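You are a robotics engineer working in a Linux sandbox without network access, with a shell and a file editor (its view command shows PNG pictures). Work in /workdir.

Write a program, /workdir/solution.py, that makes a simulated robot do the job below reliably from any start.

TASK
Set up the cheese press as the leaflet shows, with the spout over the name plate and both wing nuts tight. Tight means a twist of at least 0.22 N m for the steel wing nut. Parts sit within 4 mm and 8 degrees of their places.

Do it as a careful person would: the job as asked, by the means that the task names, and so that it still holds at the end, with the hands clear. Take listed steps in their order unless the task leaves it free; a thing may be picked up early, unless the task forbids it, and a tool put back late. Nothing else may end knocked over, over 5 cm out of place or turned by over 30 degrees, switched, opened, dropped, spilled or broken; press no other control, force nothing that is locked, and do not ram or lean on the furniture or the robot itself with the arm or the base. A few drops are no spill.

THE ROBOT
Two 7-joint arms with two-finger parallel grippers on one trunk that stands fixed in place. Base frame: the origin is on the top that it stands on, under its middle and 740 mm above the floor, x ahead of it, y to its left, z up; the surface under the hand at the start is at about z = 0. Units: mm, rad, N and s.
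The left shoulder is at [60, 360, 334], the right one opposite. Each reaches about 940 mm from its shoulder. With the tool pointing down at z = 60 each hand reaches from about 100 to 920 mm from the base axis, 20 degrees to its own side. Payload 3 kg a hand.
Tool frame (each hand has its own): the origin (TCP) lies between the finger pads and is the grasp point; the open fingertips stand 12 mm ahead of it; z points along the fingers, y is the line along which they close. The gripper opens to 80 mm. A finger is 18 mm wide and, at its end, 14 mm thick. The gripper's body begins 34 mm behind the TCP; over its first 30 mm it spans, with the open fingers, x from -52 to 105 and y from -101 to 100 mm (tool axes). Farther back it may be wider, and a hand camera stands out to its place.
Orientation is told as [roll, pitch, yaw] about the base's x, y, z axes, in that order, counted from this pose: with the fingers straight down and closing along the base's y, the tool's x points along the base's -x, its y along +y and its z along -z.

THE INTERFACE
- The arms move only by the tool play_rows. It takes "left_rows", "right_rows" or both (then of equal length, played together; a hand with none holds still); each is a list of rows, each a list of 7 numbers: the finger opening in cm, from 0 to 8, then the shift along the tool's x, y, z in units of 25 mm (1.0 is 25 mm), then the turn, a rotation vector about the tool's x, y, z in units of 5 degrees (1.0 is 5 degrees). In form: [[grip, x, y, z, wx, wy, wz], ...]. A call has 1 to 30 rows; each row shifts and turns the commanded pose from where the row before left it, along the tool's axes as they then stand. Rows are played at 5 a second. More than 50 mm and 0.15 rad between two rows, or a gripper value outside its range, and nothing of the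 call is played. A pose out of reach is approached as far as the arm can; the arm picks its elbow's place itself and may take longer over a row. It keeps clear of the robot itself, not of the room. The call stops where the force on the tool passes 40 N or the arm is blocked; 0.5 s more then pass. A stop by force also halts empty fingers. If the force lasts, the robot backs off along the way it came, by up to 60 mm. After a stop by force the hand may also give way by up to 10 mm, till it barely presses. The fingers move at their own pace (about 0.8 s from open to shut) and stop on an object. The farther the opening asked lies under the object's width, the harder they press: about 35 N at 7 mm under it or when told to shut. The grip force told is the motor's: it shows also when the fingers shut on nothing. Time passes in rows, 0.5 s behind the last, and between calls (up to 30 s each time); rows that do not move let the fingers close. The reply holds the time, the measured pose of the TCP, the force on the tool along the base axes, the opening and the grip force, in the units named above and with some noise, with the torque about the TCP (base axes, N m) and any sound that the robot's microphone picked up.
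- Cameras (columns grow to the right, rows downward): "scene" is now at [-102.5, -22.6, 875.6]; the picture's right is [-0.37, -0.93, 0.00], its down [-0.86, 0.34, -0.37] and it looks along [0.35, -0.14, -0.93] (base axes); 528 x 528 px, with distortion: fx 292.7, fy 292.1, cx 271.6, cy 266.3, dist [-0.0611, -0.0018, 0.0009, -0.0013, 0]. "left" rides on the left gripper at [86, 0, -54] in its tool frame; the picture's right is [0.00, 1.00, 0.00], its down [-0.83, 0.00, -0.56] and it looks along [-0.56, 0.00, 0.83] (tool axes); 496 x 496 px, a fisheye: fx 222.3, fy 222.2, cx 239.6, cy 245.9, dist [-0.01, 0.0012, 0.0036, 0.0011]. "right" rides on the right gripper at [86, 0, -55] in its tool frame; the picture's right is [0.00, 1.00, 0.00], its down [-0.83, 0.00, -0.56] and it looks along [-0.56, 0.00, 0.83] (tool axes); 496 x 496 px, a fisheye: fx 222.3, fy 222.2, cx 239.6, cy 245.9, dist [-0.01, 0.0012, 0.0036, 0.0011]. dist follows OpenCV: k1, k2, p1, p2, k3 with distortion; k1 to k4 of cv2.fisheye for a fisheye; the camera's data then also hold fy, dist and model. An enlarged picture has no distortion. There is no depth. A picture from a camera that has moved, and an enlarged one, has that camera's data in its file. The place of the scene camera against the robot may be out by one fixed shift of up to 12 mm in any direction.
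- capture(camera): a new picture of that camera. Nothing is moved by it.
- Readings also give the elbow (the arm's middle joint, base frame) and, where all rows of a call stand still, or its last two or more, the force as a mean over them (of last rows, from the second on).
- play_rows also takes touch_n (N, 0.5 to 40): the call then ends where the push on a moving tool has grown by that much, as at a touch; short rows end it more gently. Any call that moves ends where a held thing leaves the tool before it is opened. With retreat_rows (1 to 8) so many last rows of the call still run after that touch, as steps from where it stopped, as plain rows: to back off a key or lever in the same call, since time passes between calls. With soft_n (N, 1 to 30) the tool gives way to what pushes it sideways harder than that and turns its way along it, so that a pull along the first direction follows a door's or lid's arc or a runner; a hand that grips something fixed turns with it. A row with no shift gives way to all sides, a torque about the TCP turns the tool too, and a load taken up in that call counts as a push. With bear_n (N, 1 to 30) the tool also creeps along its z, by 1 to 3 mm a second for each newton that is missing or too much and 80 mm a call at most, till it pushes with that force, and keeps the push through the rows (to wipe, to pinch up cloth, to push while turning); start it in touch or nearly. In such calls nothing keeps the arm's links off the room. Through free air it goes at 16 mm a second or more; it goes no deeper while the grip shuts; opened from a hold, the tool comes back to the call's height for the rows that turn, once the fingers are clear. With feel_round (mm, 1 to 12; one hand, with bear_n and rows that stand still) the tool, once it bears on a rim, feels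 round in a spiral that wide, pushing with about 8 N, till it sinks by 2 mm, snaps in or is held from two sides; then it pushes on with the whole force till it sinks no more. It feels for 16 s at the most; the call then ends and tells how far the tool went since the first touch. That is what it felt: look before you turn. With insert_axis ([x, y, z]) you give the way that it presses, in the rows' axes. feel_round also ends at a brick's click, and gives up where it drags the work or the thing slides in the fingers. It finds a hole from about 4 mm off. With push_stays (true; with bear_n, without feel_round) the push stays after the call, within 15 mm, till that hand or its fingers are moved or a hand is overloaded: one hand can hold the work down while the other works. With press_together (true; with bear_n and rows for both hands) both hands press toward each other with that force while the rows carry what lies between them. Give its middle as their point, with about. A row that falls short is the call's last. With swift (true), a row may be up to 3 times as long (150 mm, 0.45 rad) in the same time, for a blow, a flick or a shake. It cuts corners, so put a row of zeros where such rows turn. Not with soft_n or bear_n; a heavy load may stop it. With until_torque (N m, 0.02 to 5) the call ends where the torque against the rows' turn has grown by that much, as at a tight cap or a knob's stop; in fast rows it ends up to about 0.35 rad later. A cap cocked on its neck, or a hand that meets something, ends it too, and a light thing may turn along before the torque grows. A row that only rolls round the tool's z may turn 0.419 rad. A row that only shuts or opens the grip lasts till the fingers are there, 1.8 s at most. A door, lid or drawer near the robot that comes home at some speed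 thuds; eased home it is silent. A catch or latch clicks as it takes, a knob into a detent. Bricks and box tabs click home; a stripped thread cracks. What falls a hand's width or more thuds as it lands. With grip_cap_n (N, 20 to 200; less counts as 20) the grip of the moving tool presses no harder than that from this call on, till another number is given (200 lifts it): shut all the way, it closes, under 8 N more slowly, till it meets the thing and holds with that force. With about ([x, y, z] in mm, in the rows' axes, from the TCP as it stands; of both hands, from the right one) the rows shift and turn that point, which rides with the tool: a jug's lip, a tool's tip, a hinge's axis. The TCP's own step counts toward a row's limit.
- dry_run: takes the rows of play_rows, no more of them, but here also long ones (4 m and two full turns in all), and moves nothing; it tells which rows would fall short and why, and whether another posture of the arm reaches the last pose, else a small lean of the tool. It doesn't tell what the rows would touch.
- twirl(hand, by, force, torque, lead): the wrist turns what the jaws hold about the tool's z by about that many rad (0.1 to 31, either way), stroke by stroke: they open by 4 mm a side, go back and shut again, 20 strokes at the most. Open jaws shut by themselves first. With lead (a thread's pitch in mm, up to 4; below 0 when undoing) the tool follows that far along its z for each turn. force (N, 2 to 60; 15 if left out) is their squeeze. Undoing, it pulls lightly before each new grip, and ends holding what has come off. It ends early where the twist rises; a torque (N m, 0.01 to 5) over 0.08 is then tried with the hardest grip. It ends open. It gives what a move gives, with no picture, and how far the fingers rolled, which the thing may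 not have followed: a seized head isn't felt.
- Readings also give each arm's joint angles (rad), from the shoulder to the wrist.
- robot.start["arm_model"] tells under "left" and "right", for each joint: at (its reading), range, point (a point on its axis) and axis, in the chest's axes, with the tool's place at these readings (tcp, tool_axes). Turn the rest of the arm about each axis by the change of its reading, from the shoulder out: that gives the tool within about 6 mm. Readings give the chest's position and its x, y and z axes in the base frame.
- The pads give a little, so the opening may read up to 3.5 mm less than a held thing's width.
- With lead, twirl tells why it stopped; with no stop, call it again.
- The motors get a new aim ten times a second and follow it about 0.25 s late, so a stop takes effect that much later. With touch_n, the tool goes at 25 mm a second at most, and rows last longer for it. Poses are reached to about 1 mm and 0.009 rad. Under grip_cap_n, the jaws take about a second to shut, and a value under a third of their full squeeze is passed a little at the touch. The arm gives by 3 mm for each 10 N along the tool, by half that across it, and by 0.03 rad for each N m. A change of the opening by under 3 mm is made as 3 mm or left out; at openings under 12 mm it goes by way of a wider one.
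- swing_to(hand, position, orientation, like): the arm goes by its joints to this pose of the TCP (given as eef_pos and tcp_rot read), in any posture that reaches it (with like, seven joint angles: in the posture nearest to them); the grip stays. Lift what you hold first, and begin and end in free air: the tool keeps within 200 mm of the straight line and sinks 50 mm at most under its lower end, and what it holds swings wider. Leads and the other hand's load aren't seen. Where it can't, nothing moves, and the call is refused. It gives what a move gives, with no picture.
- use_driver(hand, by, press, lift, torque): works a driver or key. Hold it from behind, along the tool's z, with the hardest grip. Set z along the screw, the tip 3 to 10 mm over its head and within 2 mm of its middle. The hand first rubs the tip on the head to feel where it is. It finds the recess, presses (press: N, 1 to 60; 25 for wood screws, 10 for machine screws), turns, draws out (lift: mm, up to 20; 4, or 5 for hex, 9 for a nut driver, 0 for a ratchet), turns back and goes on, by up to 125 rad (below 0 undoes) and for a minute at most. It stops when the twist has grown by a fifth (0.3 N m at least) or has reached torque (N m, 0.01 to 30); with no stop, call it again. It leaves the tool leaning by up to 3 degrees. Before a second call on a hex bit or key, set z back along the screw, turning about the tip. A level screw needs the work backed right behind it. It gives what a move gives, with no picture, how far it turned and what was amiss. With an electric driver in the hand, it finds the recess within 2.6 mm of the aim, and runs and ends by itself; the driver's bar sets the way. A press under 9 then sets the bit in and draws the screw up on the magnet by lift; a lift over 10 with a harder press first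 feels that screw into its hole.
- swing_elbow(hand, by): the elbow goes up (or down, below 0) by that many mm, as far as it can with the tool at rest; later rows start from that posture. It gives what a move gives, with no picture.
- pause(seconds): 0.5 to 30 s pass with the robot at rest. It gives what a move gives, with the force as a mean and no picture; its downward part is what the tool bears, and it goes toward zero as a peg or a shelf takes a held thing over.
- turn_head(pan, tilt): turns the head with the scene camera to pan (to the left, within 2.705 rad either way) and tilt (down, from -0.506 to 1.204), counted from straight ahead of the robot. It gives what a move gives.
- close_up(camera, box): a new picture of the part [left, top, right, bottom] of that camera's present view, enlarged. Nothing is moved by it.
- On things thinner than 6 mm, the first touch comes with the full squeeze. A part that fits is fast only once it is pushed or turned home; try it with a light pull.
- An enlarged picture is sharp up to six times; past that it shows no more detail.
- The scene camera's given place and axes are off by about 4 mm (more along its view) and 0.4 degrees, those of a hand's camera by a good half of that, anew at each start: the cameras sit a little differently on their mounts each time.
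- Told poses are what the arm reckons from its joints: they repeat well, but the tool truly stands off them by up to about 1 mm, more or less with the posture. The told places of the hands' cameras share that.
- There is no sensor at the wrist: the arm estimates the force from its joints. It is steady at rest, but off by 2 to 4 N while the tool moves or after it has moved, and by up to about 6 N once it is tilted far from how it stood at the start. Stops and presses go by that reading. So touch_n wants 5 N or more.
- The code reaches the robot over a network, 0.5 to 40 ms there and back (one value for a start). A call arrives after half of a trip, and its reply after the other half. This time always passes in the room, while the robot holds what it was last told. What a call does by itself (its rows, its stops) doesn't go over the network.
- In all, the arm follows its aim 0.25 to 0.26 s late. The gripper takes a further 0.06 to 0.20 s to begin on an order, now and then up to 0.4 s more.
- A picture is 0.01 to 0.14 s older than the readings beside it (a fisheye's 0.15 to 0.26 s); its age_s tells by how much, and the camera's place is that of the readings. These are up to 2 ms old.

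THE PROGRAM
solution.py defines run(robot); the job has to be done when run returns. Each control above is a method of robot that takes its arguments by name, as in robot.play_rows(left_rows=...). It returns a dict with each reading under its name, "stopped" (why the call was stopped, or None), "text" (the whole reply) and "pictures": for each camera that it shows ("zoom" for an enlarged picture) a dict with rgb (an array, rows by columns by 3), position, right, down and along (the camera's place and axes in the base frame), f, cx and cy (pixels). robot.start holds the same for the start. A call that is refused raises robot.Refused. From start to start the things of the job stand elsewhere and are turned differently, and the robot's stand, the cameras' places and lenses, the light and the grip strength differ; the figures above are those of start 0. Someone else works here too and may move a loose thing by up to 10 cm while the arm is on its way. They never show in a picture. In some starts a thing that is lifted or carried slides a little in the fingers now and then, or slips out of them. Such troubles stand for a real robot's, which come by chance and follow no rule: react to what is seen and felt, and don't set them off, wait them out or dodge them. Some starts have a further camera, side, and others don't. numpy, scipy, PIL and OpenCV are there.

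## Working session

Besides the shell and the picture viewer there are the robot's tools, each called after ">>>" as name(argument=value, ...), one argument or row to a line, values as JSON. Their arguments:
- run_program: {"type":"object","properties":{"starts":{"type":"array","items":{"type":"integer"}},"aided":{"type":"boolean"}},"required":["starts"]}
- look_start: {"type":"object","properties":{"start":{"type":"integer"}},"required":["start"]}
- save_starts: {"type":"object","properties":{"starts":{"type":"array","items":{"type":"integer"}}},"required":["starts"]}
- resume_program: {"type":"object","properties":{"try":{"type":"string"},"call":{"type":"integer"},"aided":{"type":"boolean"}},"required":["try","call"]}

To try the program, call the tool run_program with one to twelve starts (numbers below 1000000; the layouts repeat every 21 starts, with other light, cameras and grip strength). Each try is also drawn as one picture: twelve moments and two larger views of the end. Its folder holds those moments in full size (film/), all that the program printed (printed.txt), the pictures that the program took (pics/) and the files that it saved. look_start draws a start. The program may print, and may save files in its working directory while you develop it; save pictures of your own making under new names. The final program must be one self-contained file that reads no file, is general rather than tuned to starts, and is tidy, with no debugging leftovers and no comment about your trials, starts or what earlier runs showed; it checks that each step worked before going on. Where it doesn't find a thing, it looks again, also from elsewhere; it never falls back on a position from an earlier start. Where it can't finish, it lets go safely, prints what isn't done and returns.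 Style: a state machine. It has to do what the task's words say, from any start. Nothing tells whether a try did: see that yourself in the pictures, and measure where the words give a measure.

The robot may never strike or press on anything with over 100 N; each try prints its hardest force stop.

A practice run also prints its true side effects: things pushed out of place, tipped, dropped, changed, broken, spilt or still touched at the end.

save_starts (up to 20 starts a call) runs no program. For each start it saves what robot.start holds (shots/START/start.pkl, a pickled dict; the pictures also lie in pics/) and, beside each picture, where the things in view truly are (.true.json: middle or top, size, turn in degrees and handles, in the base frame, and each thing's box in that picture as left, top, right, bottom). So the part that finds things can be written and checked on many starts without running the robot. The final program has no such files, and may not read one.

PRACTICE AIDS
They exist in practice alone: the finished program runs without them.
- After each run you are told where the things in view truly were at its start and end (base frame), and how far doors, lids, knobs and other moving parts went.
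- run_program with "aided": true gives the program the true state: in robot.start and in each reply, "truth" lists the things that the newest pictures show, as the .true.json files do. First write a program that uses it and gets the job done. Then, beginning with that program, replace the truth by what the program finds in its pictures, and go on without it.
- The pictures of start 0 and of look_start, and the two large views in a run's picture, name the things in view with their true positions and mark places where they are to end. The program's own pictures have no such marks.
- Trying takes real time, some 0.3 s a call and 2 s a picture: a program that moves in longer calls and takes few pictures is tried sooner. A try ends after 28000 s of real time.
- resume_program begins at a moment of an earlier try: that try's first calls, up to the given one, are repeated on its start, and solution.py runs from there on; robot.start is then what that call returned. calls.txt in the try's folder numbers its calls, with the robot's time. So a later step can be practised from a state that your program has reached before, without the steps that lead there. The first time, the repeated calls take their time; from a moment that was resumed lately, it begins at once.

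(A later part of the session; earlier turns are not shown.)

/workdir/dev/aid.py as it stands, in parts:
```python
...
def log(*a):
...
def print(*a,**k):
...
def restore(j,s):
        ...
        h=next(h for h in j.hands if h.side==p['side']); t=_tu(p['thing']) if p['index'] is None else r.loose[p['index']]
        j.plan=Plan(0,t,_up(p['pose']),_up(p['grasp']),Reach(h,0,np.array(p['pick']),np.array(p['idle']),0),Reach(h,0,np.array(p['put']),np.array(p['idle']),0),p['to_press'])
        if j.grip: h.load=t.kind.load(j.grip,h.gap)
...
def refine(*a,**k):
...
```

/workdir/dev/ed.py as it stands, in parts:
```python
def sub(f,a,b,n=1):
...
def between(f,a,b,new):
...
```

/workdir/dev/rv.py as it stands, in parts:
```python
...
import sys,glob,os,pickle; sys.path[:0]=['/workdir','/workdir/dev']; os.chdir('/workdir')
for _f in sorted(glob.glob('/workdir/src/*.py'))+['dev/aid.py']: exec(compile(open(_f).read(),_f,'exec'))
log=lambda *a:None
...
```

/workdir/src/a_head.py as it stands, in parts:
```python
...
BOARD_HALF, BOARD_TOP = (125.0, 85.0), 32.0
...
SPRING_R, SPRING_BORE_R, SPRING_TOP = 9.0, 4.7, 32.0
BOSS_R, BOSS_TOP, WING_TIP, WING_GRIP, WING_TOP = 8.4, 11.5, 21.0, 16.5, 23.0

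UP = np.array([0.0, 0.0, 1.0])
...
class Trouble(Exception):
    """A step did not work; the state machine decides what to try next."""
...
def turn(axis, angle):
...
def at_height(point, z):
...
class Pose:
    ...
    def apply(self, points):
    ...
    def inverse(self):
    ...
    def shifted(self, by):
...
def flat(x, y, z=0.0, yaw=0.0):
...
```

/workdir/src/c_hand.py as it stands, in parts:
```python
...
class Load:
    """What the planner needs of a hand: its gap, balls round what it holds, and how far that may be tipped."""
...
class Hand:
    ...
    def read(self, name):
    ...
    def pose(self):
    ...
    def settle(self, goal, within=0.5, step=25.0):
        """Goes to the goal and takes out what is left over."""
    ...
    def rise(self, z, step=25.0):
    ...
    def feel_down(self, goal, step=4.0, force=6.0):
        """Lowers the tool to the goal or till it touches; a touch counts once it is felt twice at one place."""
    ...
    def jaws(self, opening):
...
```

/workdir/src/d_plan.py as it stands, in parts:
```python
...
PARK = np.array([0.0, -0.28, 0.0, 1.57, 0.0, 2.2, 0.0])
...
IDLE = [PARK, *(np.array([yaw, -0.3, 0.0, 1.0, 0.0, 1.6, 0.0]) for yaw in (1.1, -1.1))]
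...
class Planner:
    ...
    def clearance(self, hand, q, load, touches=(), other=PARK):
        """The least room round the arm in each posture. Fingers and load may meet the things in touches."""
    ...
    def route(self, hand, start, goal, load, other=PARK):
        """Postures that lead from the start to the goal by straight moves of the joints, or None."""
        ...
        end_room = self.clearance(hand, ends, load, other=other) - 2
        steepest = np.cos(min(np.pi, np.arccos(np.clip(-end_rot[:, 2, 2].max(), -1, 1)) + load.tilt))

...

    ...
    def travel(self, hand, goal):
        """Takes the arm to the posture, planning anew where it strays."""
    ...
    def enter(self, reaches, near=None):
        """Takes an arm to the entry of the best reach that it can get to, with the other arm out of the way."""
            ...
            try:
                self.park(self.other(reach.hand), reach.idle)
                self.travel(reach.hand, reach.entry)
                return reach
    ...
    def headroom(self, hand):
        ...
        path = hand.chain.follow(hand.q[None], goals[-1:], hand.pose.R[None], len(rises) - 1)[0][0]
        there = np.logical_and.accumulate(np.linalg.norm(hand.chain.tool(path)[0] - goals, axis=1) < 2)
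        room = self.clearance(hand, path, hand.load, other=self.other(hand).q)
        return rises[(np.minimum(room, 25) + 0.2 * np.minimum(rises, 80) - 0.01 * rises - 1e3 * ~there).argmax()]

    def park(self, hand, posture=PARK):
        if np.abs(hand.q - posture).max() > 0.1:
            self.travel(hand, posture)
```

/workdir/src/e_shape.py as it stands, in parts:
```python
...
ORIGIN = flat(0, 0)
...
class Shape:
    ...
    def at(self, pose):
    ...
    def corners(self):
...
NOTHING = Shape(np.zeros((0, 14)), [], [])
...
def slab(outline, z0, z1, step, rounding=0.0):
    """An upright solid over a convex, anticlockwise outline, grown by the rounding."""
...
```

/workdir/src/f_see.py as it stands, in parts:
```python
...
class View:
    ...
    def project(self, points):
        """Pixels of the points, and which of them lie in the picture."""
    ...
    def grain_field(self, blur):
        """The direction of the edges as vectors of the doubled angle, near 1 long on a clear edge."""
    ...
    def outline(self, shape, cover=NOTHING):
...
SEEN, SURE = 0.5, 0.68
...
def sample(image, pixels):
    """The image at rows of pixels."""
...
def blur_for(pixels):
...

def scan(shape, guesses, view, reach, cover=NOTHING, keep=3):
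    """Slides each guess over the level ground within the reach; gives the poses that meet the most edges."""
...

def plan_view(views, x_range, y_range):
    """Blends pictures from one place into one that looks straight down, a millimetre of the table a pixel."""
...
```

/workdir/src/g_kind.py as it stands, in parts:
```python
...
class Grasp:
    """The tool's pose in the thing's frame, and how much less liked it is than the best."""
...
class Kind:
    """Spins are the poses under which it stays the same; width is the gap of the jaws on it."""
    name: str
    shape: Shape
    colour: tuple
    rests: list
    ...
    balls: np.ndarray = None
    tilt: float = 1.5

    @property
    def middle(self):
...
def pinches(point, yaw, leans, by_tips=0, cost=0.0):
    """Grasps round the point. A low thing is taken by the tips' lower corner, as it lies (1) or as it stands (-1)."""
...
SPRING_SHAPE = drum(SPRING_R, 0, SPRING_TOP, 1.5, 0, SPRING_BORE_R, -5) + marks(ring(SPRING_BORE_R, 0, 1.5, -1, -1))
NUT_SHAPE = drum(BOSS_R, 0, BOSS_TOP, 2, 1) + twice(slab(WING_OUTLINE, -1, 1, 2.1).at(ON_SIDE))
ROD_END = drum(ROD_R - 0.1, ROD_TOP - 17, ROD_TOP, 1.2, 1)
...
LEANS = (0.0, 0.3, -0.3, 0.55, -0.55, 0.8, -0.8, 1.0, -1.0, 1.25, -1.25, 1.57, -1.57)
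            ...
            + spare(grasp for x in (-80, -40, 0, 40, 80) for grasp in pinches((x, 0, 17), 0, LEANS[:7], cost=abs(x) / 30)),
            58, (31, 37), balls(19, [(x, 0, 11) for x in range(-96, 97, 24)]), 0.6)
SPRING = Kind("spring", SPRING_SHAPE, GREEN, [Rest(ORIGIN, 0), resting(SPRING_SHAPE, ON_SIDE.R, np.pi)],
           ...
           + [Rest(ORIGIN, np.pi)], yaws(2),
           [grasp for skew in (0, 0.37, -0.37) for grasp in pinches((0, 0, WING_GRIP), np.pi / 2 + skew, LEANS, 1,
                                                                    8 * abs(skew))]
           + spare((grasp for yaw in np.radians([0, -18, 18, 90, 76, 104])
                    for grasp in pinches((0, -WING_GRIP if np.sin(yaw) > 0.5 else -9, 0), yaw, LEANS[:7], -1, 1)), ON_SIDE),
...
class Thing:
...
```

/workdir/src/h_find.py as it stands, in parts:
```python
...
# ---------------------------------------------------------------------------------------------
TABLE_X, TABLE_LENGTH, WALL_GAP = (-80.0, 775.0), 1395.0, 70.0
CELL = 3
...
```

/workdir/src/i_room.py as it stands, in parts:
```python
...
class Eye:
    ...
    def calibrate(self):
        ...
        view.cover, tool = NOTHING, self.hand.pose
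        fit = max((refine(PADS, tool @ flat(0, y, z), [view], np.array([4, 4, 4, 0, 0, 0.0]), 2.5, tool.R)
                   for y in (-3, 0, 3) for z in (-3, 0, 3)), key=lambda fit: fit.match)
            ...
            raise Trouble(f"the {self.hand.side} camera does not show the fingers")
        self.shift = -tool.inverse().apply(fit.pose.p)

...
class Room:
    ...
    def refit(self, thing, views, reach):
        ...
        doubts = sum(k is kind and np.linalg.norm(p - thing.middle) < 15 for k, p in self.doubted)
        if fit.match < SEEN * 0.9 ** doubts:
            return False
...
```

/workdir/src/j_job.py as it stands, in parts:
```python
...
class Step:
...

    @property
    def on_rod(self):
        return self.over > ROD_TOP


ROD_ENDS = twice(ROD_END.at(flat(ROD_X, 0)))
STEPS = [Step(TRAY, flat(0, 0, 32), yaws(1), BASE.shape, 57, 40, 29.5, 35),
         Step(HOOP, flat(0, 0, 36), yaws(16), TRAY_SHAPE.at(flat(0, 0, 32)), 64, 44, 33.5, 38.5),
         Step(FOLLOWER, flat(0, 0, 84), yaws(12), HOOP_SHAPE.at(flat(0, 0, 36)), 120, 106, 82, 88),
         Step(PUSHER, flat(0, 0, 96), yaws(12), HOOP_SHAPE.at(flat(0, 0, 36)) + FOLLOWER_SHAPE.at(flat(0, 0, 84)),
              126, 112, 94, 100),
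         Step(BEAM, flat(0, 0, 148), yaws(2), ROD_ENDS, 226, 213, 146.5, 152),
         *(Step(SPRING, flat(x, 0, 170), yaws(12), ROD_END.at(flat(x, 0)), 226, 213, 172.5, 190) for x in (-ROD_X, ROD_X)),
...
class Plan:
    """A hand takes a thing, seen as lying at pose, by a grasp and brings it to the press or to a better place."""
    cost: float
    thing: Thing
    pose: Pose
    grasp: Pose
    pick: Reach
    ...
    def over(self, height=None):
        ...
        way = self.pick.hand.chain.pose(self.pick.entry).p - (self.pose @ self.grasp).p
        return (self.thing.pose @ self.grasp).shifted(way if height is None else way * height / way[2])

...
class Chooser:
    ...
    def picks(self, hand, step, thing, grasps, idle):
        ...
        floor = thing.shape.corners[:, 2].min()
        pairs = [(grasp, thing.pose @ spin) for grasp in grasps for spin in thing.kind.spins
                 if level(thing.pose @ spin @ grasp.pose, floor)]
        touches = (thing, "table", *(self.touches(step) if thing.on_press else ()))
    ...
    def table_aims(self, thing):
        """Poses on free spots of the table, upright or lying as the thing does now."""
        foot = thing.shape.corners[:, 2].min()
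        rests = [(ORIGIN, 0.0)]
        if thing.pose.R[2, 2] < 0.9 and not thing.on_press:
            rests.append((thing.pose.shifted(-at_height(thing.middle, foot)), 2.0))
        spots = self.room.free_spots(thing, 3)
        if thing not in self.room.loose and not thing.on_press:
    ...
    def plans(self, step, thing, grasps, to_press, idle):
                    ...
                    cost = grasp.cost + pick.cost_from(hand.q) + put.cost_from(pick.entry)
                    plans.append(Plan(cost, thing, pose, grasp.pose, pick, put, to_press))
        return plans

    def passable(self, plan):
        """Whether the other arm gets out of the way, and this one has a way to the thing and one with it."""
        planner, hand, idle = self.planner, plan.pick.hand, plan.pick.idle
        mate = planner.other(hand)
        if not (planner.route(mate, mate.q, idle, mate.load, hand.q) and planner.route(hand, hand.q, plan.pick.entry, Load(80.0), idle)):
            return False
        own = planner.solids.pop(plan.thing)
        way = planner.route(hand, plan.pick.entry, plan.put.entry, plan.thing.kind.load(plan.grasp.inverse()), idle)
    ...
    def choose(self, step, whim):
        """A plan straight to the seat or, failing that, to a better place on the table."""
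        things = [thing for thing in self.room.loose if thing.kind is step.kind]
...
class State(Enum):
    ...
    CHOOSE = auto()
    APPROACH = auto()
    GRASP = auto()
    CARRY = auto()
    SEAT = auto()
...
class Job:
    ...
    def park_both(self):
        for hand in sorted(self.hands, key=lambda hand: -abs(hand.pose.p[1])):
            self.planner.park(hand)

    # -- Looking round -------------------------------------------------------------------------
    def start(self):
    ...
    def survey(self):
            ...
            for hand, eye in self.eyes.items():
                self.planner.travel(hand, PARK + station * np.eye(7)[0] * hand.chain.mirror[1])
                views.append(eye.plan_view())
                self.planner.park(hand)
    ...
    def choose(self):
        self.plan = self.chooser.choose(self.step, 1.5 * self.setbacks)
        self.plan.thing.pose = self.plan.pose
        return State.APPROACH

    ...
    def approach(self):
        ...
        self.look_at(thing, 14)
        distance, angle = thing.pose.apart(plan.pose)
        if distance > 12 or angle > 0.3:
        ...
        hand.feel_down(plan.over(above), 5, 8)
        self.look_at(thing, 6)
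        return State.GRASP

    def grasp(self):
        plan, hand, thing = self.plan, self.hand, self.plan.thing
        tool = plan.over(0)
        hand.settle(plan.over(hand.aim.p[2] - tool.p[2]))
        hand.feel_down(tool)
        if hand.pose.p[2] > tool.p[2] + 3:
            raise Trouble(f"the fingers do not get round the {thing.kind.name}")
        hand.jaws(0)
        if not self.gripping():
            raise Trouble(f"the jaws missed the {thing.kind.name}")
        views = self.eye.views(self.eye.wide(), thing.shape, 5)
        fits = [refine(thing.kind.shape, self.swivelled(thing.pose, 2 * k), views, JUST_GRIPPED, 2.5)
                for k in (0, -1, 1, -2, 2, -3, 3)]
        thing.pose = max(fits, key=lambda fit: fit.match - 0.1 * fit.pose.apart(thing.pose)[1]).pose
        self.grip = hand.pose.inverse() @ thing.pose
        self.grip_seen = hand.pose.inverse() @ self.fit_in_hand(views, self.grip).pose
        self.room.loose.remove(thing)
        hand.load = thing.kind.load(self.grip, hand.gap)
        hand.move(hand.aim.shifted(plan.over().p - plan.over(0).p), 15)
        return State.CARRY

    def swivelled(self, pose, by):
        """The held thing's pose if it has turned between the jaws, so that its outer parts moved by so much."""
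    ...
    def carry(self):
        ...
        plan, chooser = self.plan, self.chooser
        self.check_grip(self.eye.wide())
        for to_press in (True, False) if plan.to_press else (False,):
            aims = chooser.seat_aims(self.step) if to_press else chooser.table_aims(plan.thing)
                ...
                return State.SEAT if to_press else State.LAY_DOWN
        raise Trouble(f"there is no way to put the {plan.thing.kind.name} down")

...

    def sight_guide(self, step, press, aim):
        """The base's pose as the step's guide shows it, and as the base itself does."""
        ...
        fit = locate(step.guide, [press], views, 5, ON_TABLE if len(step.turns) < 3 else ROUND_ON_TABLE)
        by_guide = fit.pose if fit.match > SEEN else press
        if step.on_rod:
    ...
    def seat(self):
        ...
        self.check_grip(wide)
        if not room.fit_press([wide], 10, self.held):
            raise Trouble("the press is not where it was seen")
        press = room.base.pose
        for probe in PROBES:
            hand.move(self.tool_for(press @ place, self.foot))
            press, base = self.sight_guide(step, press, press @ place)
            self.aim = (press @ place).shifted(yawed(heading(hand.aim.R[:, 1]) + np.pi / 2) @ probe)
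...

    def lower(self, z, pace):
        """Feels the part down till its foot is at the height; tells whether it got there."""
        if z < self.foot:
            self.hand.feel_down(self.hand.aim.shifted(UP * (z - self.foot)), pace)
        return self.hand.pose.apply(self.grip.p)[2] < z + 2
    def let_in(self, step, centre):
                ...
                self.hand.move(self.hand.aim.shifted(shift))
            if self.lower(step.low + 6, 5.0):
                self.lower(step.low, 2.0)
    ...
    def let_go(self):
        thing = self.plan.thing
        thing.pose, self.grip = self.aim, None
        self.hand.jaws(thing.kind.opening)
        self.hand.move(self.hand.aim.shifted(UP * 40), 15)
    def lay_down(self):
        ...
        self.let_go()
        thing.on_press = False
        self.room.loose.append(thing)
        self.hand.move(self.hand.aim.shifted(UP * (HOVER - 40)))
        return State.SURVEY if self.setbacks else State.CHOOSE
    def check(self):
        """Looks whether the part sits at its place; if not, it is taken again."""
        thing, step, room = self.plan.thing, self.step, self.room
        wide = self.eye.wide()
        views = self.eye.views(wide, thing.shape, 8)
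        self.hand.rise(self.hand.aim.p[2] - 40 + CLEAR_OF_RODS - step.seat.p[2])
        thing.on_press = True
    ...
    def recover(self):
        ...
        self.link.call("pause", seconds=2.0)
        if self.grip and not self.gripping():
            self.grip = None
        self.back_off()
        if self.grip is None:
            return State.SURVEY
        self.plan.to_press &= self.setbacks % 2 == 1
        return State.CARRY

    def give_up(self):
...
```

View /tmp/m.png

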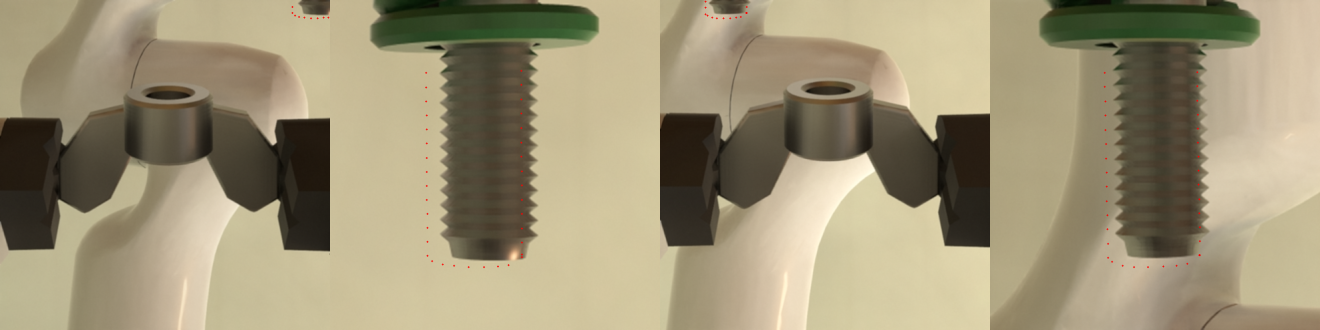

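```bash
cd /workdir && sed -n 90,180p src/h_find.py; cat dev/ed.py; cat dev/mock.py | head -70
```

```text
        scale = self.view.camera.p[2] / (self.view.camera.p[2] - height) / CELL
        size = int(np.linalg.norm(np.vstack(hulls)[:, :2], axis=1).max() * scale) + 7
        angles = np.arange(0, max(rest.period, 0.01), np.pi / 18 if size > 40 else np.pi / 9)
        if kind is LEAFLET:
            angles = np.radians(np.arange(-120, -59, 3))
        scores = []
        for yaw in angles:
            inside = np.zeros((2 * size + 1,) * 2, np.uint8)
            for hull in hulls:
                paint(inside, (hull @ yawed(yaw).T)[:, :2] * (scale, -scale) + size, 1)
            around = cv2.dilate(inside, disc(6)) - cv2.dilate(inside, disc(2))
            scores.append(cv2.filter2D(like, -1, inside / inside.sum() - around / around.sum(),
                                       borderType=cv2.BORDER_CONSTANT))
        score, yaw = np.max(scores, 0), angles[np.argmax(scores, 0)]
        places = self.view.camera.p + (self.ground - self.view.camera.p) / (scale * CELL)
        score *= on_table(places, table, 22)
        found = []
        while len(found) < keep and score.max() > 0.12:
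            peak = np.unravel_index(score.argmax(), score.shape)
            found.append((score[peak], flat(*places[peak][:2], 0, yaw[peak])))
            cv2.circle(score, (int(peak[1]), int(peak[0])), min(size - 2, 14), 0, -1)
        return found

    def colour_share(self, thing):
        """How well the open part of the thing's outline is filled with its colour, and how much of it is open."""
        inside = self.silhouette(thing.shape)
        shown = (inside & self.open) > 0
        return likeness(self.tone[shown], thing.kind.colour).sum() / (shown.sum() + 1), shown.sum() / (inside.sum() + 1)


def locate(shape, guesses, views, reach, freedom, cover=NOTHING):
    """The best fit of the shape near the guesses."""
    starts, pitch = [], 0.0
    for view in views:
        more, step = scan(shape, guesses, view, reach, cover)
        starts, pitch = starts + more, max(pitch, step)
    fits = [refine(shape, start, views, freedom, 1.5 * pitch, cover=cover) for start in starts]
    return max(fits, key=lambda fit: fit.match * fit.count / (fit.count + 10), default=Fit(guesses[0], 0.0, 0.0))


def turns_of(kind, rest, spot):
    """Poses that a rough guess of a resting thing may stand for."""
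    if kind is TRAY:
        angles = np.arange(0, 2 * np.pi, 0.08)
    elif not rest.period:
        angles = [0.0]
    elif kind in (LEAFLET, BASE, BEAM):
        angles = np.arange(-3, 4) * 0.035
    else:
        angles = np.add.outer(np.arange(0, rest.period, np.pi), np.arange(-2, 3) * 0.17).ravel()
    return [spot @ flat(0, 0, 0, yaw) @ rest.pose for yaw in angles]


def find(kind, charts, table, known, rests):
    """All that looks like the kind in the charts, best first."""
    cover, found = together(thing.shape for thing in known), []
    for rest in rests:
        guesses = sorted(((*guess, chart) for chart in charts for guess in chart.guesses(kind, rest, table, 8)),
                         key=lambda guess: -guess[0])
        for score, spot, chart in guesses[:12]:
            if score < 0.45 * guesses[0][0]:
                break
            freedom = ON_TABLE if rest.period else ROUND_ON_TABLE
            fit = locate(kind.shape, turns_of(kind, rest, spot), [chart.view], 30 if kind is LEAFLET else 14, freedom, cover)
            thing = Thing(kind, fit.pose)
            share, shown = chart.colour_share(thing)
            thing.match = fit.match * min(1, share / 0.35) * min(1, shown / 0.8) * fit.count / (fit.count + 5)
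            found.append(thing)
    return sorted(found, key=lambda thing: -thing.match)


def pick_out(kind, count, charts, table, known, doubted=()):
    """Up to so many things of the kind, which are then accounted for. Other rests are tried if the first is poor."""
    def worth(thing):
        return thing.match * 0.7 ** sum(k is kind and np.linalg.norm(p - thing.middle) < 15 for k, p in doubted)

    found = []
    for rests in (kind.rests[:1], kind.rests[1:]):
        found = sorted(found + find(kind, charts, table, known, rests), key=worth, reverse=True)
        best = []
        for thing in found:
            if worth(thing) > 0.35 and all(np.linalg.norm(thing.middle - other.middle) > 17 for other in best):
                best.append(thing)
        if len(best) >= count and worth(best[count - 1]) > 0.7:
            break
    for thing in best[:count]:
        for chart in charts:
            chart.account_for(thing.shape, 6)
    return best[:count]
def sub(f,a,b,n=1):
    p='/workdir/src/'+f if '/' not in f else '/workdir/'+f; s=open(p).read()
    assert s.count(a)>=1,(f,a[:70]); assert n!=1 or s.count(a)==1,(f,'many',a[:70])
    open(p,'w').write(s.replace(a,b))
def between(f,a,b,new):
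    p='/workdir/src/'+f if '/' not in f else '/workdir/'+f; s=open(p).read()
    assert s.count(a)==1,(f,a,s.count(a)); i=s.index(a); j=s.index(b,i+1)
    open(p,'w').write(s[:i]+new+s[j:])
import sys,time,glob,os,pickle; sys.path[:0]=['/workdir','/workdir/dev']; os.chdir('/workdir')
for _f in sorted(glob.glob('/workdir/src/*.py')): exec(compile(open(_f).read(),_f,'exec'))
from lay import things
np.set_printoptions(precision=2,suppress=True,linewidth=200)
KINDS={'cheese press leaflet':LEAFLET,'press base':BASE,'drip tray':TRAY,'curd hoop':HOOP,'press beam':BEAM,'follower disc':FOLLOWER,'press spring':SPRING,'steel wing nut':NUT,'pusher block':PUSHER}
def true_pose(t):
    P=flat(*t['centre'][:2],t['foot_top_z'][0],np.radians(t['yaw']))
    if t['name']=='drip tray': P=P@flat(0,14)
    if t['name']=='steel wing nut': P=P@ON_SIDE.shifted(np.array([0,11.5,8.5]))
    return P
class Rob: pass
def job_of(s,T=None):
    r=Rob(); r.start=pickle.load(open(f'shots/0/start.pkl','rb'))
    for h in('left','right'): r.start[h+'_joint angles']=PARK.tolist()
    j=Job(r); room=j.room; T=T or things(s); room.table=580
    for t in T:
        if t['name']=='canning jar':
            room.clutter.append(prism(*t['centre'][:2],0,t['size'][2]+5,t['size'][0]/2+14))
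            if t['centre'][0]==620: room.table=t['centre'][1]+730+580
            if t['centre'][0]==690: room.table=t['centre'][1]-280+580
            continue
        th=Thing(KINDS[t['name']],true_pose(t))
        if th.kind is BASE: room.base=th
        elif th.kind is LEAFLET: room.leaflet=th
        else: room.loose.append(th)
    return j
def play(j,tag):
    room=j.room; out=[]
    for step in STEPS:
        for k in range(3):
            j.planner.solids=room.solids(); t=time.time()
            if not j.in_sight(): out.append('?'); break
            try: p=j.chooser.choose(step,0)
            except Trouble as e: out.append('FAIL-'+step.kind.name); room.loose.remove([t for t in room.loose if t.kind is step.kind][0]); break
            out.append('%s%s%.0f/%.0fs'%(p.pick.hand.side[0],('' if p.to_press else 'RELAY')+('' if p.pick.idle is PARK else '*'),p.cost,time.time()-t))
            if p.to_press: room.loose.remove(p.thing); break
            tool=p.pick.hand.chain.pose(p.put.entry); p.thing.pose=(tool@p.grasp.inverse()).shifted(-UP*HOVER)
        room.placed.append(Thing(step.kind,room.base.pose@step.seat,1,True))
    j.planner.solids=room.solids()
    for nut in room.placed[-2:]:
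        ways=[Fork.way(nut.pose.p,a) for a in np.arange(12)*np.pi/6]
        R=[r for i in IDLE for h in j.hands for r in j.planner.reaches(h,ways,Load(FORK_OPEN),('rods',*room.placed),[5.*(i is not PARK)]*12,i)]
        out.append('F%.0f'%min(r.cost for r in R) if R else 'FAIL-fork')
    print(tag,room.base.pose.p[:2],' '.join(out),flush=True)
if __name__=='__main__':
    from data import *
    for d in list({int(d.split('start')[-1])%21:d for d in SURVEYS}.values())[int(sys.argv[1])::int(sys.argv[2])]:
        play(job_of(0,all_truth([r for r in records(d) if r['tag'] in('park','tile')])),d.split('/')[-1])
```

```bash
cd /workdir && for r in 036_start82 035_start10 035_start13; do n=$(grep -n "=let_in beam False" runs/$r/log.txt | head -1 | cut -d: -f1); sed -n "$((n-7)),$((n+1))p" runs/$r/log.txt | cut -c1-150; done;  n=$(grep -n "=let_in spring False" runs/035_start4/log.txt | head -1 | cut -d: -f1); sed -n "$((n-5)),$((n+1))p" runs/035_start4/log.txt | cut -c1-150; python3 dev/sm.py 036 | cut -c1-260
```

```text
  #326 play_ l t341.3 p[263.6, 35.1, 244.0] r[-0.003, 0.002, -2.843] F[-0.2, 0.0, -0.5] T[-0.06, -0.24, 0.1] g33.7/34    
  #327 play_ l t343.2 p[263.1, 35.2, 231.4] r[-0.003, 0.0, -2.843] F[1.4, 0.1, -1.7] T[0.17, 0.08, 0.15] g33.7/34 {'touch_n': 6.0}   
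  #328 play_ l t345.2 p[262.7, 35.3, 204.8] r[-0.003, 0.002, -2.843] F[-0.3, -1.0, -1.1] T[0.14, -0.12, -0.08] g33.7/34 {'touch_n': 6.0} ["stopped in 
  #329 play_ l t345.9 p[262.6, 34.9, 206.3] r[-0.004, 0.007, -2.845] F[0.5, -0.3, 0.3] T[0.13, -0.06, -0.08] g33.7/34    
  #330 play_ l t347.8 p[263.0, 34.6, 186.2] r[-0.004, 0.005, -2.845] F[-0.1, -1.9, 0.3] T[0.22, 0.06, -0.11] g33.7/34 {'touch_n': 6.0} ["stopped in ro
  #331 play_ l t348.5 p[263.0, 34.8, 187.4] r[-0.007, 0.01, -2.845] F[-3.5, -2.0, -1.2] T[0.26, -0.03, -0.16] g33.7/34    
  #332 play_ l t349.5 p[263.1, 34.7, 186.9] r[-0.005, 0.005, -2.845] F[-0.8, -0.3, -0.7] T[-0.02, -0.16, 0.0] g33.7/34 {'touch_n': 6.0} ["stopped in r
=let_in beam False foot 169.3
  #333 play_ l t351.4 p[263.0, 34.5, 242.3] r[-0.007, 0.009, -2.847] F[1.7, -1.2, 0.2] T[0.14, 0.04, -0.25] g33.7/34    
  #266 play_ r t281.6 p[350.7, -179.6, 217.6] r[0.001, -0.004, 1.297] F[0.9, -0.8, -2.2] T[0.17, -0.05, -0.21] g33.7/43    
  #267 play_ r t282.9 p[350.6, -179.3, 211.5] r[0.0, 0.0, 1.297] F[-0.2, 0.2, -1.4] T[0.07, -0.32, 0.13] g33.7/43 {'touch_n': 6.0} ["stopped in row 3 
  #268 play_ r t283.6 p[350.6, -179.5, 213.3] r[0.005, -0.004, 1.293] F[3.0, -3.0, -2.3] T[0.24, -0.47, 0.2] g33.7/43    
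  #269 play_ r t284.8 p[350.6, -179.5, 206.2] r[0.003, 0.002, 1.295] F[-1.2, -1.5, -2.2] T[0.13, -0.54, 0.02] g33.7/43 {'touch_n': 6.0} ["stopped in r
  #270 play_ r t285.6 p[350.5, -179.6, 207.8] r[0.005, -0.009, 1.297] F[2.4, -2.7, -3.6] T[0.17, -0.48, 0.02] g33.7/43    
  #271 play_ r t286.8 p[351.1, -178.9, 203.0] r[0.005, -0.007, 1.293] F[0.3, -1.0, 0.6] T[0.04, -0.5, 0.07] g33.7/43 {'touch_n': 6.0} ["stopped in row
  #272 play_ r t287.6 p[350.6, -179.5, 203.7] r[0.003, -0.009, 1.297] F[3.6, -2.6, -1.5] T[0.12, -0.42, 0.19] g33.7/43    
=let_in beam False foot 185.5
  #273 play_ r t289.3 p[349.6, -179.2, 243.9] r[0.007, -0.007, 1.291] F[-0.8, -1.5, -0.9] T[0.18, -0.26, -0.06] g33.7/43    
  #286 play_ r t304.6 p[331.5, -72.0, 211.1] r[-0.009, -0.012, -3.123] F[-0.6, -0.8, -0.7] T[0.18, -0.12, -0.08] g33.6/30 {'touch_n': 6.0} ["stopped i
  #287 play_ r t305.3 p[331.2, -71.8, 212.7] r[-0.009, -0.012, -3.121] F[-0.2, -1.2, -1.1] T[0.27, -0.03, -0.06] g33.6/30    
  #288 play_ r t306.6 p[331.4, -71.9, 204.9] r[-0.011, -0.007, -3.122] F[-1.2, -0.7, -0.8] T[0.17, -0.17, 0.12] g33.6/30 {'touch_n': 6.0} ["stopped in
  #289 play_ r t307.3 p[331.4, -71.9, 205.1] r[-0.003, -0.01, -3.124] F[-3.7, 2.6, -3.7] T[0.23, -0.14, 0.24] g33.6/29    
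  #290 play_ r t308.5 p[331.4, -71.8, 200.3] r[-0.003, -0.007, -3.124] F[-0.3, -0.9, -1.7] T[0.07, 0.02, -0.03] g33.6/30 {'touch_n': 6.0} ["stopped in
  #291 play_ r t309.2 p[331.3, -71.7, 201.5] r[-0.007, -0.016, -3.124] F[-1.1, 3.7, -4.1] T[0.14, 0.06, 0.12] g33.6/31    
  #292 play_ r t310.2 p[331.3, -71.6, 200.4] r[-0.009, -0.009, -3.126] F[-1.5, -0.3, -0.5] T[0.09, -0.21, -0.12] g33.6/30 {'touch_n': 6.0} ["stopped i
=let_in beam False foot 182.3
  #293 play_ r t311.9 p[332.0, -72.4, 244.1] r[-0.007, -0.011, -3.133] F[-0.4, -0.9, -1.1] T[0.15, 0.05, -0.13] g33.6/30    
  #437 play_ r t457.1 p[326.6, -110.6, 254.7] r[0.002, 0.264, 0.511] F[0.5, -0.1, -2.5] T[0.16, 0.02, 0.08] g17.2/31    
  #438 play_ r t459.1 p[327.2, -110.2, 242.0] r[0.002, 0.264, 0.511] F[2.8, 1.4, 0.4] T[0.04, 0.1, 0.09] g17.0/31 {'touch_n': 6.0}   
  #439 play_ r t460.6 p[328.0, -110.0, 226.3] r[0.002, 0.265, 0.511] F[2.6, 1.0, -0.4] T[0.04, 0.2, 0.1] g16.6/31 {'touch_n': 6.0} ["stopped in row 5 
  #440 play_ r t461.4 p[327.8, -110.2, 227.7] r[0.002, 0.262, 0.511] F[7.0, 3.0, -2.2] T[0.01, 0.17, 0.08] g16.6/31    
  #441 play_ r t462.4 p[328.0, -109.9, 225.9] r[0.0, 0.262, 0.511] F[0.3, 0.4, 0.2] T[0.09, -0.02, 0.09] g16.6/31 {'touch_n': 6.0} ["stopped in row 3 
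=let_in spring False foot 197.5
  #442 play_ r t463.9 p[327.3, -110.1, 254.9] r[-0.005, 0.27, 0.519] F[-0.5, 0.2, -1.4] T[0.01, -0.2, -0.05] g16.6/31    
036_start65 [F2 #592 survey/8] [F1 #612 survey/8] [F1 #632 survey/8] [F3 #652 survey/8] [F1 #672 survey/8] [F1 #692 survey/8] [F1 #712 survey/8] drip[ 0.2 -1. ] -1° curd[0. 0.] foll[0. 0.] push[0. 0.]
036_start69 drip[-0.2 -0.3] 0° curd[-1.9  0.4] foll[-1.   0.2] push[0. 0.]
036_start70 drip[0.8 0.9] -1° curd[-1.  -0.2] foll[-0.8 -1.2] push[-1.  -0.2]
036_start71 [F2 #914 survey/8] [F3 #933 survey/8] [F4 #952 survey/8] [F3 #971 survey/8] [F2 #990 survey/8] [F4 #1010 survey/8] drip[-0.4  1. ] 0° curd[0. 0.] foll[-1.   0.1] push[-1.1 -0.9]
036_start74 drip[-0.1  1. ] 0° curd[0. 0.] foll[0.9 1.1] push[-0.1  1. ]
036_start75 drip[-1.8 -0. ] -1° curd[-1.  1.] foll[-1.  1.] push[-0.  2.]
036_start77 drip[-0.3 -1.5] 0° curd[-1.  -0.2] foll[-1.9 -0.5] push[-1.7 -1.5]
036_start78 drip[ 1.2 -0.1] 1° curd[1.  0.2] foll[1.  0.2] push[1.  0.2]
036_start79 drip[ 0.3 -1.2] 0° curd[1.3 0.6] foll[ 0.9 -0.4] push[ 0.9 -0.4]
036_start80 drip[-0.7 -0. ] 1° curd[-0.1 -1. ] foll[-0.1 -1. ] push[0. 0.]
036_start81 [F2 #596 tighten/9] [F2 #598 recover/9] [F2 #603 survey/9] [F3 #610 survey/9] [F3 #617 survey/9] [F3 #624 survey/9] [F1 #626 recover/9] [F2 #631 survey/9] [F2 #638 survey/9] [F2 #645 survey/9] [F2 #652 survey/9] [F2 #659 survey/9] [F2 #665 give_up/
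036_start82 drip[0.3 1.4] 0° curd[0.9 2.9] foll[-0.1  3.2] push[0.2 4.1]
```

```bash
cd /workdir && cp -r src src_036 && cat > /tmp/e.py <<'E'
exec(open('/workdir/dev/ed.py').read())
# calibration
between('i_room.py','        fit = max((refine(PADS','        self.shift = -tool','''        guesses = [tool @ flat(0.83 * up - 0.56 * far, y, 0.56 * up + 0.83 * far)
                   for far in (-10, -5, 0, 5, 10) for y in (-6, -3, 0, 3, 6) for up in (-6, -3, 0, 3, 6)]
        fit = max((refine(PADS, guess, [view], np.array([4, 4, 4, 0, 0, 0.0]), 2.0, tool.R) for guess in guesses),
                  key=lambda fit: fit.match)
        if fit.match < 0.7:
            raise Trouble(f"the {self.hand.side} camera does not show the fingers")
''')
sub('h_find.py','1395.0, 70.0','1395.0, 56.0')
# routes
sub('d_plan.py','''        steepest = np.cos(''','''        if end_room[1] < -5:
            return None
        steepest = np.cos(''')
sub('d_plan.py','''                self.park(self.other(reach.hand), reach.idle)
''','''                self.send_off(self.other(reach.hand), reach.idle)
''')
sub('d_plan.py','''        there = np.logical_and.accumulate(np.linalg.norm(hand.chain.tool(path)[0] - goals, axis=1) < 2)
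        room = self.clearance(hand, path, hand.load, other=self.other(hand).q)
''','''        room = self.clearance(hand, path, hand.load, other=self.other(hand).q)
        bulk = self.clearance(hand, path, hand.load, list(self.solids.keys() - {"room"}), self.other(hand).q)
        there = (np.linalg.norm(hand.chain.tool(path)[0] - goals, axis=1) < 2) & (bulk > min(bulk[0] - 2, 3))
        there = np.logical_and.accumulate(there)
''')
sub('d_plan.py','''            self.travel(hand, posture)
''','''            self.travel(hand, posture)

    def send_off(self, hand, posture=PARK):
        """Parks the arm; the other one gives way first if it has to."""
        try:
            self.park(hand, posture)
        except Refusal:
            self.park(self.other(hand))
            self.park(hand, posture)
''')
sub('j_job.py','''            self.planner.park(hand)

    # -- Looking''','''            self.planner.send_off(hand)

    # -- Looking''')
sub('j_job.py','''                self.planner.travel(hand, PARK + station * np.eye(7)[0] * hand.chain.mirror[1])
''','''                postures = PARK + np.outer((1, 0.7, 0.4), station * np.eye(7)[0] * hand.chain.mirror[1])
                self.planner.travel(hand, next(iter(postures[self.planner.clearance(hand, postures, hand.load) > 40]), PARK))
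''')
sub('j_job.py','''        if not (planner.route(mate, mate.q, idle, mate.load, hand.q) and planner.route(hand, hand.q, plan.pick.entry, Load(80.0), idle)):
            return False
''','''        start = next((q for q in (hand.q, PARK) if planner.route(mate, mate.q, idle, mate.load, q)), None)
        if start is None or not planner.route(hand, start, plan.pick.entry, Load(80.0), idle):
            return False
''')
# joint scan
between('f_see.py','def scan(','def plan_view','''def scan(shape, guesses, views, reach, cover=NOTHING, keep=3):
    """Slides each guess over the level ground within the reach; gives the poses that meet the most edges."""
    found = []
    grains = [float(view.grain(guesses[0].p, view.camera.R[:, 0])) for view in views]
    pitch = max(reach / 9, 1.5 * min(grains))
    line_of = np.arange(-np.ceil(reach / pitch), np.ceil(reach / pitch) + 1) * pitch
    shifts = np.array([(x, y, 0) for x in line_of for y in line_of if np.hypot(x, y) <= reach + pitch])
    for guess in guesses:
        score, total = np.zeros(len(shifts)), 0.0
        for view, grain in zip(views, grains):
            points, tangents, _, weight, _ = view.outline(shape.at(guess), cover)
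            if len(points) < 8:
                continue
            pixels = view.project(points)[0]
            along, east, north = ((view.project(points + way * 0.1)[0] - pixels) * 10
                                  for way in (tangents, *np.eye(3)[:2]))
            angle = 2 * np.arctan2(along[:, 0], -along[:, 1])
            moved = pixels + shifts[:, :1, None] * east + shifts[:, 1:2, None] * north
            field = sample(view.grain_field(blur_for(0.6 * pitch / grain)), moved)
            score += np.einsum("gnk,kn->g", field, weight * [np.cos(angle), np.sin(angle)])
            total += weight.sum()
        for _ in range(2 if total else 0):
            best = score.argmax()
            found.append((score[best] / (total + 5), guess.shifted(shifts[best])))
            score[np.linalg.norm(shifts - shifts[best], axis=1) < 3 * pitch] = -np.inf
    return [pose for _, pose in sorted(found, key=lambda entry: -entry[0])[:keep]], pitch


''')
sub('h_find.py','''    for view in views:
        more, step = scan(shape, guesses, view, reach, cover)
''','''    for group in [[view] for view in views] + [views] * (len(views) > 1):
        more, step = scan(shape, guesses, group, reach, cover)
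''')
# nut levelling, beam threshold
sub('g_kind.py','''           [grasp for skew in (0, 0.37, -0.37) for grasp in pinches((0, 0, WING_GRIP), np.pi / 2 + skew, LEANS, 1,
                                                                    8 * abs(skew))]
''','''           pinches((0, 0, WING_GRIP), np.pi / 2, LEANS, 1)
''')
sub('g_kind.py','''    """Spins are the poses under which it stays the same; width is the gap of the jaws on it."""''','''    """Spins are the poses under which it stays the same; width is the gap of the jaws on it.

    It may be tipped by tilt while it is carried, and counts as seen if a fit matches by least_match.
    """''')
sub('g_kind.py','''    tilt: float = 1.5
''','''    tilt: float = 1.5
    least_match: float = SEEN
''')
sub('g_kind.py','range(-96, 97, 24)]), 0.6)','range(-96, 97, 24)]), 0.6, SURE)')
sub('i_room.py','fit.match < SEEN * 0.9 ** doubts','fit.match < kind.least_match * 0.9 ** doubts')
sub('g_kind.py','''    @property
    def solids(self):''','''    @property
    def roll(self):
        """How far a lying wing nut has rolled onto one wing."""
        lying = self.kind is NUT and abs(self.pose.R[2, 1]) > 0.5
        return np.arctan(self.pose.R[2, 0] / self.pose.R[2, 1]) if lying else 0.0

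    @property
    def level_pose(self):
        return self.pose @ flat(0, 0, 0, -self.roll)

    @property
    def solids(self):''')
sub('j_job.py','''    cost: float
    thing: Thing
''','''    cost: float
    step: Step
    thing: Thing
''')
sub('j_job.py','plans.append(Plan(cost, thing,','plans.append(Plan(cost, step, thing,')
sub('j_job.py','return (self.thing.pose @ self.grasp).shifted(way','return (self.thing.level_pose @ self.grasp).shifted(way')
sub('j_job.py','''        pairs = [(grasp, thing.pose @ spin) for grasp in grasps for spin in thing.kind.spins
                 if level(thing.pose @ spin @ grasp.pose, floor)]''','''        pairs = [(grasp, thing.level_pose @ spin) for grasp in grasps for spin in thing.kind.spins
                 if level(thing.level_pose @ spin @ grasp.pose, floor)]''')
sub('j_job.py','''        foot = thing.shape.corners[:, 2].min()
        rests = [(ORIGIN, 0.0)]
        if thing.pose.R[2, 2] < 0.9 and not thing.on_press:
            rests.append((thing.pose.shifted(-at_height(thing.middle, foot)), 2.0))
''','''        pose = thing.level_pose if thing in self.room.loose else thing.pose
        rests = [(ORIGIN, 0.0)]
        if pose.R[2, 2] < 0.9:
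            rests.append((pose.shifted(-at_height(thing.middle, thing.shape.corners[:, 2].min())), 2.0))
''')
sub('j_job.py','''        """A plan straight to the seat or, failing that, to a better place on the table."""''','''        """A plan straight to the seat; failing that, to a better place on the table, or one that clears a neighbour."""''')
sub('j_job.py','''                    return plan
        raise Trouble(f"no arm''','''                    return plan
        for other in self.room.loose:
            apart = min(np.linalg.norm(other.middle - thing.middle) - thing.kind.size for thing in things)
            if other not in things and apart < other.kind.size + 60:
                own_step = next(own for own in STEPS if own.kind is other.kind)
                for idle in IDLE:
                    if plan := self.best(own_step, [other], False, idle, whim):
                        return plan
        raise Trouble(f"no arm''')
sub('j_job.py','''        self.plan.thing.pose = self.plan.pose
''','''        thing = self.plan.thing
        thing.pose = self.plan.pose @ flat(0, 0, 0, thing.roll)
''')
sub('j_job.py','distance, angle = thing.pose.apart(plan.pose)','distance, angle = thing.level_pose.apart(plan.pose)')
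sub('j_job.py','''        self.look_at(thing, 6)
        return State.GRASP
''','''        self.look_at(thing, 6)
        if thing.level_pose.apart(plan.pose)[1] > 0.4:
            hand.rise(hand.chain.pose(plan.pick.entry).p[2])
            return State.CHOOSE
        return State.LEVEL if abs(thing.roll) > 0.2 and abs(plan.grasp.R[0, 1]) > 0.9 else State.GRASP

    def level(self):
        """A nut that has rolled onto one wing would sit askew in the jaws, so the fingertips press its wings level."""
        plan, hand, nut = self.plan, self.hand, self.plan.thing
        tool, height = plan.over(0).shifted(-4 * nut.pose.R[:, 2]), hand.aim.p[2]
        wings = nut.pose.p[2] + WING_HALF
        hand.jaws(26)
        hand.settle(Pose(at_height(tool.p, height), tool.R))
        hand.feel_down(tool.shifted(UP * (wings + 9 - tip_height(tool))))
        hand.feel_down(tool.shifted(UP * (wings - tip_height(tool))), 1.2)
        hand.rise(hand.aim.p[2] + 3, 1.5)
        hand.rise(height)
        hand.jaws(NUT.opening)
        nut.pose = nut.level_pose
        self.look_at(nut, 7)
        if abs(nut.roll) > 0.2 and self.setbacks < 4:
            self.setbacks += 1
            return State.LEVEL
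        return State.GRASP
''')
sub('j_job.py','    APPROACH = auto()\n','    APPROACH = auto()\n    LEVEL = auto()\n')
sub('a_head.py','BOSS_R, BOSS_TOP, WING_TIP, WING_GRIP, WING_TOP = 8.4, 11.5, 21.0, 16.5, 23.0','BOSS_R, BOSS_TOP, WING_GRIP, WING_HALF = 8.4, 11.5, 16.5, 2.1')
sub('g_kind.py','slab(WING_OUTLINE, -1, 1, 2.1)','slab(WING_OUTLINE, -1, 1, 2.1)')
# carry
between('j_job.py','        for to_press in (True, False) if plan.to_press','        raise Trouble(f"there is no way','''        for to_press, drop in [(True, 0)] * plan.to_press + [(False, 0), (False, 3), (False, 8)]:
            aims = chooser.seat_aims(plan.step) if to_press else chooser.table_aims(plan.thing)
            aims = [(aim.shifted(UP * drop), cost) for aim, cost in aims]
            puts = chooser.puts(self.hand, plan.step, [Grasp(self.grip.inverse(), 0.0)], aims, to_press, plan.pick.idle)
            with suppress(Refusal):
                plan.put = self.planner.enter([put for put, _, _ in puts], plan.put.entry)
                self.aim = next(aim for put, _, aim in puts if put is plan.put)
                self.setbacks += to_press != plan.to_press
                return State.SEAT if to_press else State.LAY_DOWN
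''')
sub('j_job.py','''        thing.on_press = False
        self.room.loose.append(thing)
''','''        thing.pose, thing.on_press = thing.pose.shifted(-UP * thing.shape.corners[:, 2].min()), False
        self.room.loose.append(thing)
''')
sub('j_job.py','self.hand.rise(self.hand.aim.p[2] - 40 + CLEAR_OF_RODS - step.seat.p[2])','self.hand.rise(self.hand.chain.pose(self.plan.put.entry).p[2])')
sub('j_job.py','thing, step, room = self.plan.thing, self.step, self.room\n        wide = self.eye.wide()\n        views = self.eye.views(wide, thing.shape, 8)','thing, room = self.plan.thing, self.room\n        views = self.eye.views(self.eye.wide(), thing.shape, 8)')
sub('j_job.py','''        if self.grip and not self.gripping():
            self.grip = None
''','''        if self.grip and not self.gripping():
            seat = self.room.base.pose.apply(self.step.seat.p)
            if self.plan.to_press and np.linalg.norm((self.hand.pose.apply(self.grip.p) - seat)[:2]) < 8:
                self.aim = self.room.base.pose @ self.step.seat if self.aim is None else self.aim
                self.let_go()
                return State.CHECK
            self.grip = None
''')
sub('j_job.py','''        self.check_grip(self.eye.wide())
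        for to_press, drop''','''        self.aim = None
        self.check_grip(self.eye.wide())
        for to_press, drop''')
sub('j_job.py','''            seat = self.room.base.pose.apply(self.step.seat.p)
            if self.plan.to_press and np.linalg.norm((self.hand.pose.apply(self.grip.p) - seat)[:2]) < 8:
                self.aim = self.room.base.pose @ self.step.seat if self.aim is None else self.aim
''','''            over_seat = self.aim and np.linalg.norm((self.hand.pose.apply(self.grip.p) - self.aim.p)[:2]) < 8
            if over_seat and self.aim.p[2] > BOARD_TOP - 1:
''')
sub('j_job.py','''    def lower(self, z, pace):''','''    def lower(self, z, pace, force=6.0):''')
sub('j_job.py','(z - self.foot)), pace)','(z - self.foot)), pace, force)')
sub('j_job.py','if self.lower(step.low + 6, 5.0):','if self.lower(step.low + 6, 5.0, 14.0 if step.on_rod else 6.0):')
sub('j_job.py','''        if kind is TRAY:
            tool = self.hand.pose
''','''        if kind is NUT:
            slid += [seen @ Pose(UP * WING_GRIP, turn((1, 0, 0), angle)) @ flat(0, 0, -WING_GRIP)
                     for angle in (-0.5, -0.3, 0.3, 0.5)]
        if kind is TRAY:
            tool = self.hand.pose
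''')
# press out of view
sub('j_job.py','''        if not room.fit_press([wide], 10, self.held):
            raise Trouble("the press is not where it was seen")
        press = room.base.pose
''','''        press_seen = room.fit_press([wide], 10, self.held)
        if not press_seen and not step.on_rod:
            raise Trouble("the press is not where it was seen")
        press = room.base.pose
''')
sub('j_job.py','press, base = self.sight_guide(step, press, press @ place)','press, base = self.sight_guide(step, press, press @ place, press_seen)')
sub('j_job.py','def sight_guide(self, step, press, aim):','def sight_guide(self, step, press, aim, press_seen):')
sub('j_job.py','''        by_guide = fit.pose if''','''        if fit.match < SEEN and not press_seen:
            raise Trouble("the rod is not where it was seen")
        by_guide = fit.pose if''')
sub('dev/aid.py',"j.plan=Plan(0,t,","j.plan=Plan(0,next(x for x in STEPS[len(r.placed):] if x.kind is t.kind) if len(r.placed)<9 else STEPS[-1],t,")
E
python3 /tmp/e.py && grep -n "WING_TIP\|WING_TOP" src/*.py; grep -n "def slab" -A12 src/e_shape.py
cat > /tmp/g.py <<'E'
import sys,glob,re,collections,numpy as np
D=collections.defaultdict(list); E=collections.defaultdict(list)
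for run in sorted(glob.glob('runs/03[56]_start*')):
    if run.endswith(('80','81')): continue
    try: L=open(run+'/log.txt').read().splitlines()
    except: continue
    first=False
    for l in L:
        if l.startswith('STATE grasp'): first=True
        m=re.match(r'=grip (\D*) (\[.*?\]) .* err \[(.*)\] yaw',l)
        if m:
            v=eval(m.group(2)); e=np.linalg.norm(np.array(m.group(3).split(),float))
            if first: D[m.group(1)].append((v[0],round(e)))
            E[m.group(1)].append((max(v[first:]),round(e))); first=False
for k in D: print(k,sorted(D[k])[:6],'\n     ',sorted(E[k])[:8])
E
python3 /tmp/g.py
```

```text
106:def slab(outline, z0, z1, step, rounding=0.0):
107-    """An upright solid over a convex, anticlockwise outline, grown by the rounding."""
108-    outline = np.array(outline, float)
109-    planes, edges = walls(outline, z0, z1), []
110-    sides = planes[:-2, :3]
111-    for a, b, side, before in zip(outline, np.roll(outline, -1, 0), sides, np.roll(sides, 1, 0)):
112-        edges += [line((*a, z), (*b, z), UP * way, side, step, rounding) for z, way in ((z0, -1), (z1, 1))]
113-        if z1 - z0 > step:
114-            edges.append(line((*a, z0), (*a, z1), side, before, step, rounding))
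115-    planes[:, 3] += 0.6 * rounding
116-    hull = np.array([(*corner, z) for corner in outline for z in (z0, z1)])
117-    return Shape(np.vstack(edges), [[planes]], [hull])
118-
drip tray [(0.6, 2), (0.64, 2), (0.68, 3), (0.71, 2), (0.71, 2), (0.73, 2)] 
      [(0.52, 2), (0.65, 1), (0.68, 2), (0.68, 2), (0.68, 3), (0.7, 4), (0.71, 1), (0.72, 0)]
curd hoop [(0.82, 1), (0.83, 1), (0.84, 1), (0.84, 1), (0.85, 1), (0.85, 1)] 
      [(0.74, 1), (0.76, 1), (0.76, 2), (0.77, 1), (0.77, 1), (0.77, 1), (0.78, 1), (0.78, 2)]
follower [(0.7, 1), (0.7, 1), (0.71, 1), (0.72, 2), (0.73, 0), (0.73, 1)] 
      [(0.64, 0), (0.65, 1), (0.69, 0), (0.69, 2), (0.7, 2), (0.7, 3), (0.72, 1), (0.72, 2)]
pusher [(0.78, 0), (0.82, 1), (0.84, 1), (0.86, 0), (0.88, 2), (0.89, 1)] 
      [(0.78, 1), (0.81, 1), (0.82, 0), (0.83, 1), (0.83, 1), (0.84, 1), (0.85, 1), (0.86, 1)]
beam [(0.3, 61), (0.88, 1), (0.93, 1), (0.93, 1), (0.93, 2), (0.93, 2)] 
      [(0.3, 61), (0.43, 60), (0.53, 60), (0.55, 60), (0.75, 1), (0.78, 0), (0.78, 1), (0.79, 1)]
spring [(0.81, 1), (0.87, 2), (0.9, 2), (0.9, 3), (0.91, 0), (0.91, 1)] 
      [(0.88, 2), (0.89, 1), (0.9, 2), (0.91, 0), (0.91, 0), (0.91, 0), (0.91, 0), (0.91, 1)]
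wing nut [(0.42, 3), (0.48, 2), (0.61, 4), (0.64, 5), (0.67, 3), (0.7, 0)] 
      [(0.44, 3), (0.44, 3), (0.44, 3), (0.45, 3), (0.45, 3), (0.45, 3), (0.45, 3), (0.45, 3)]
```

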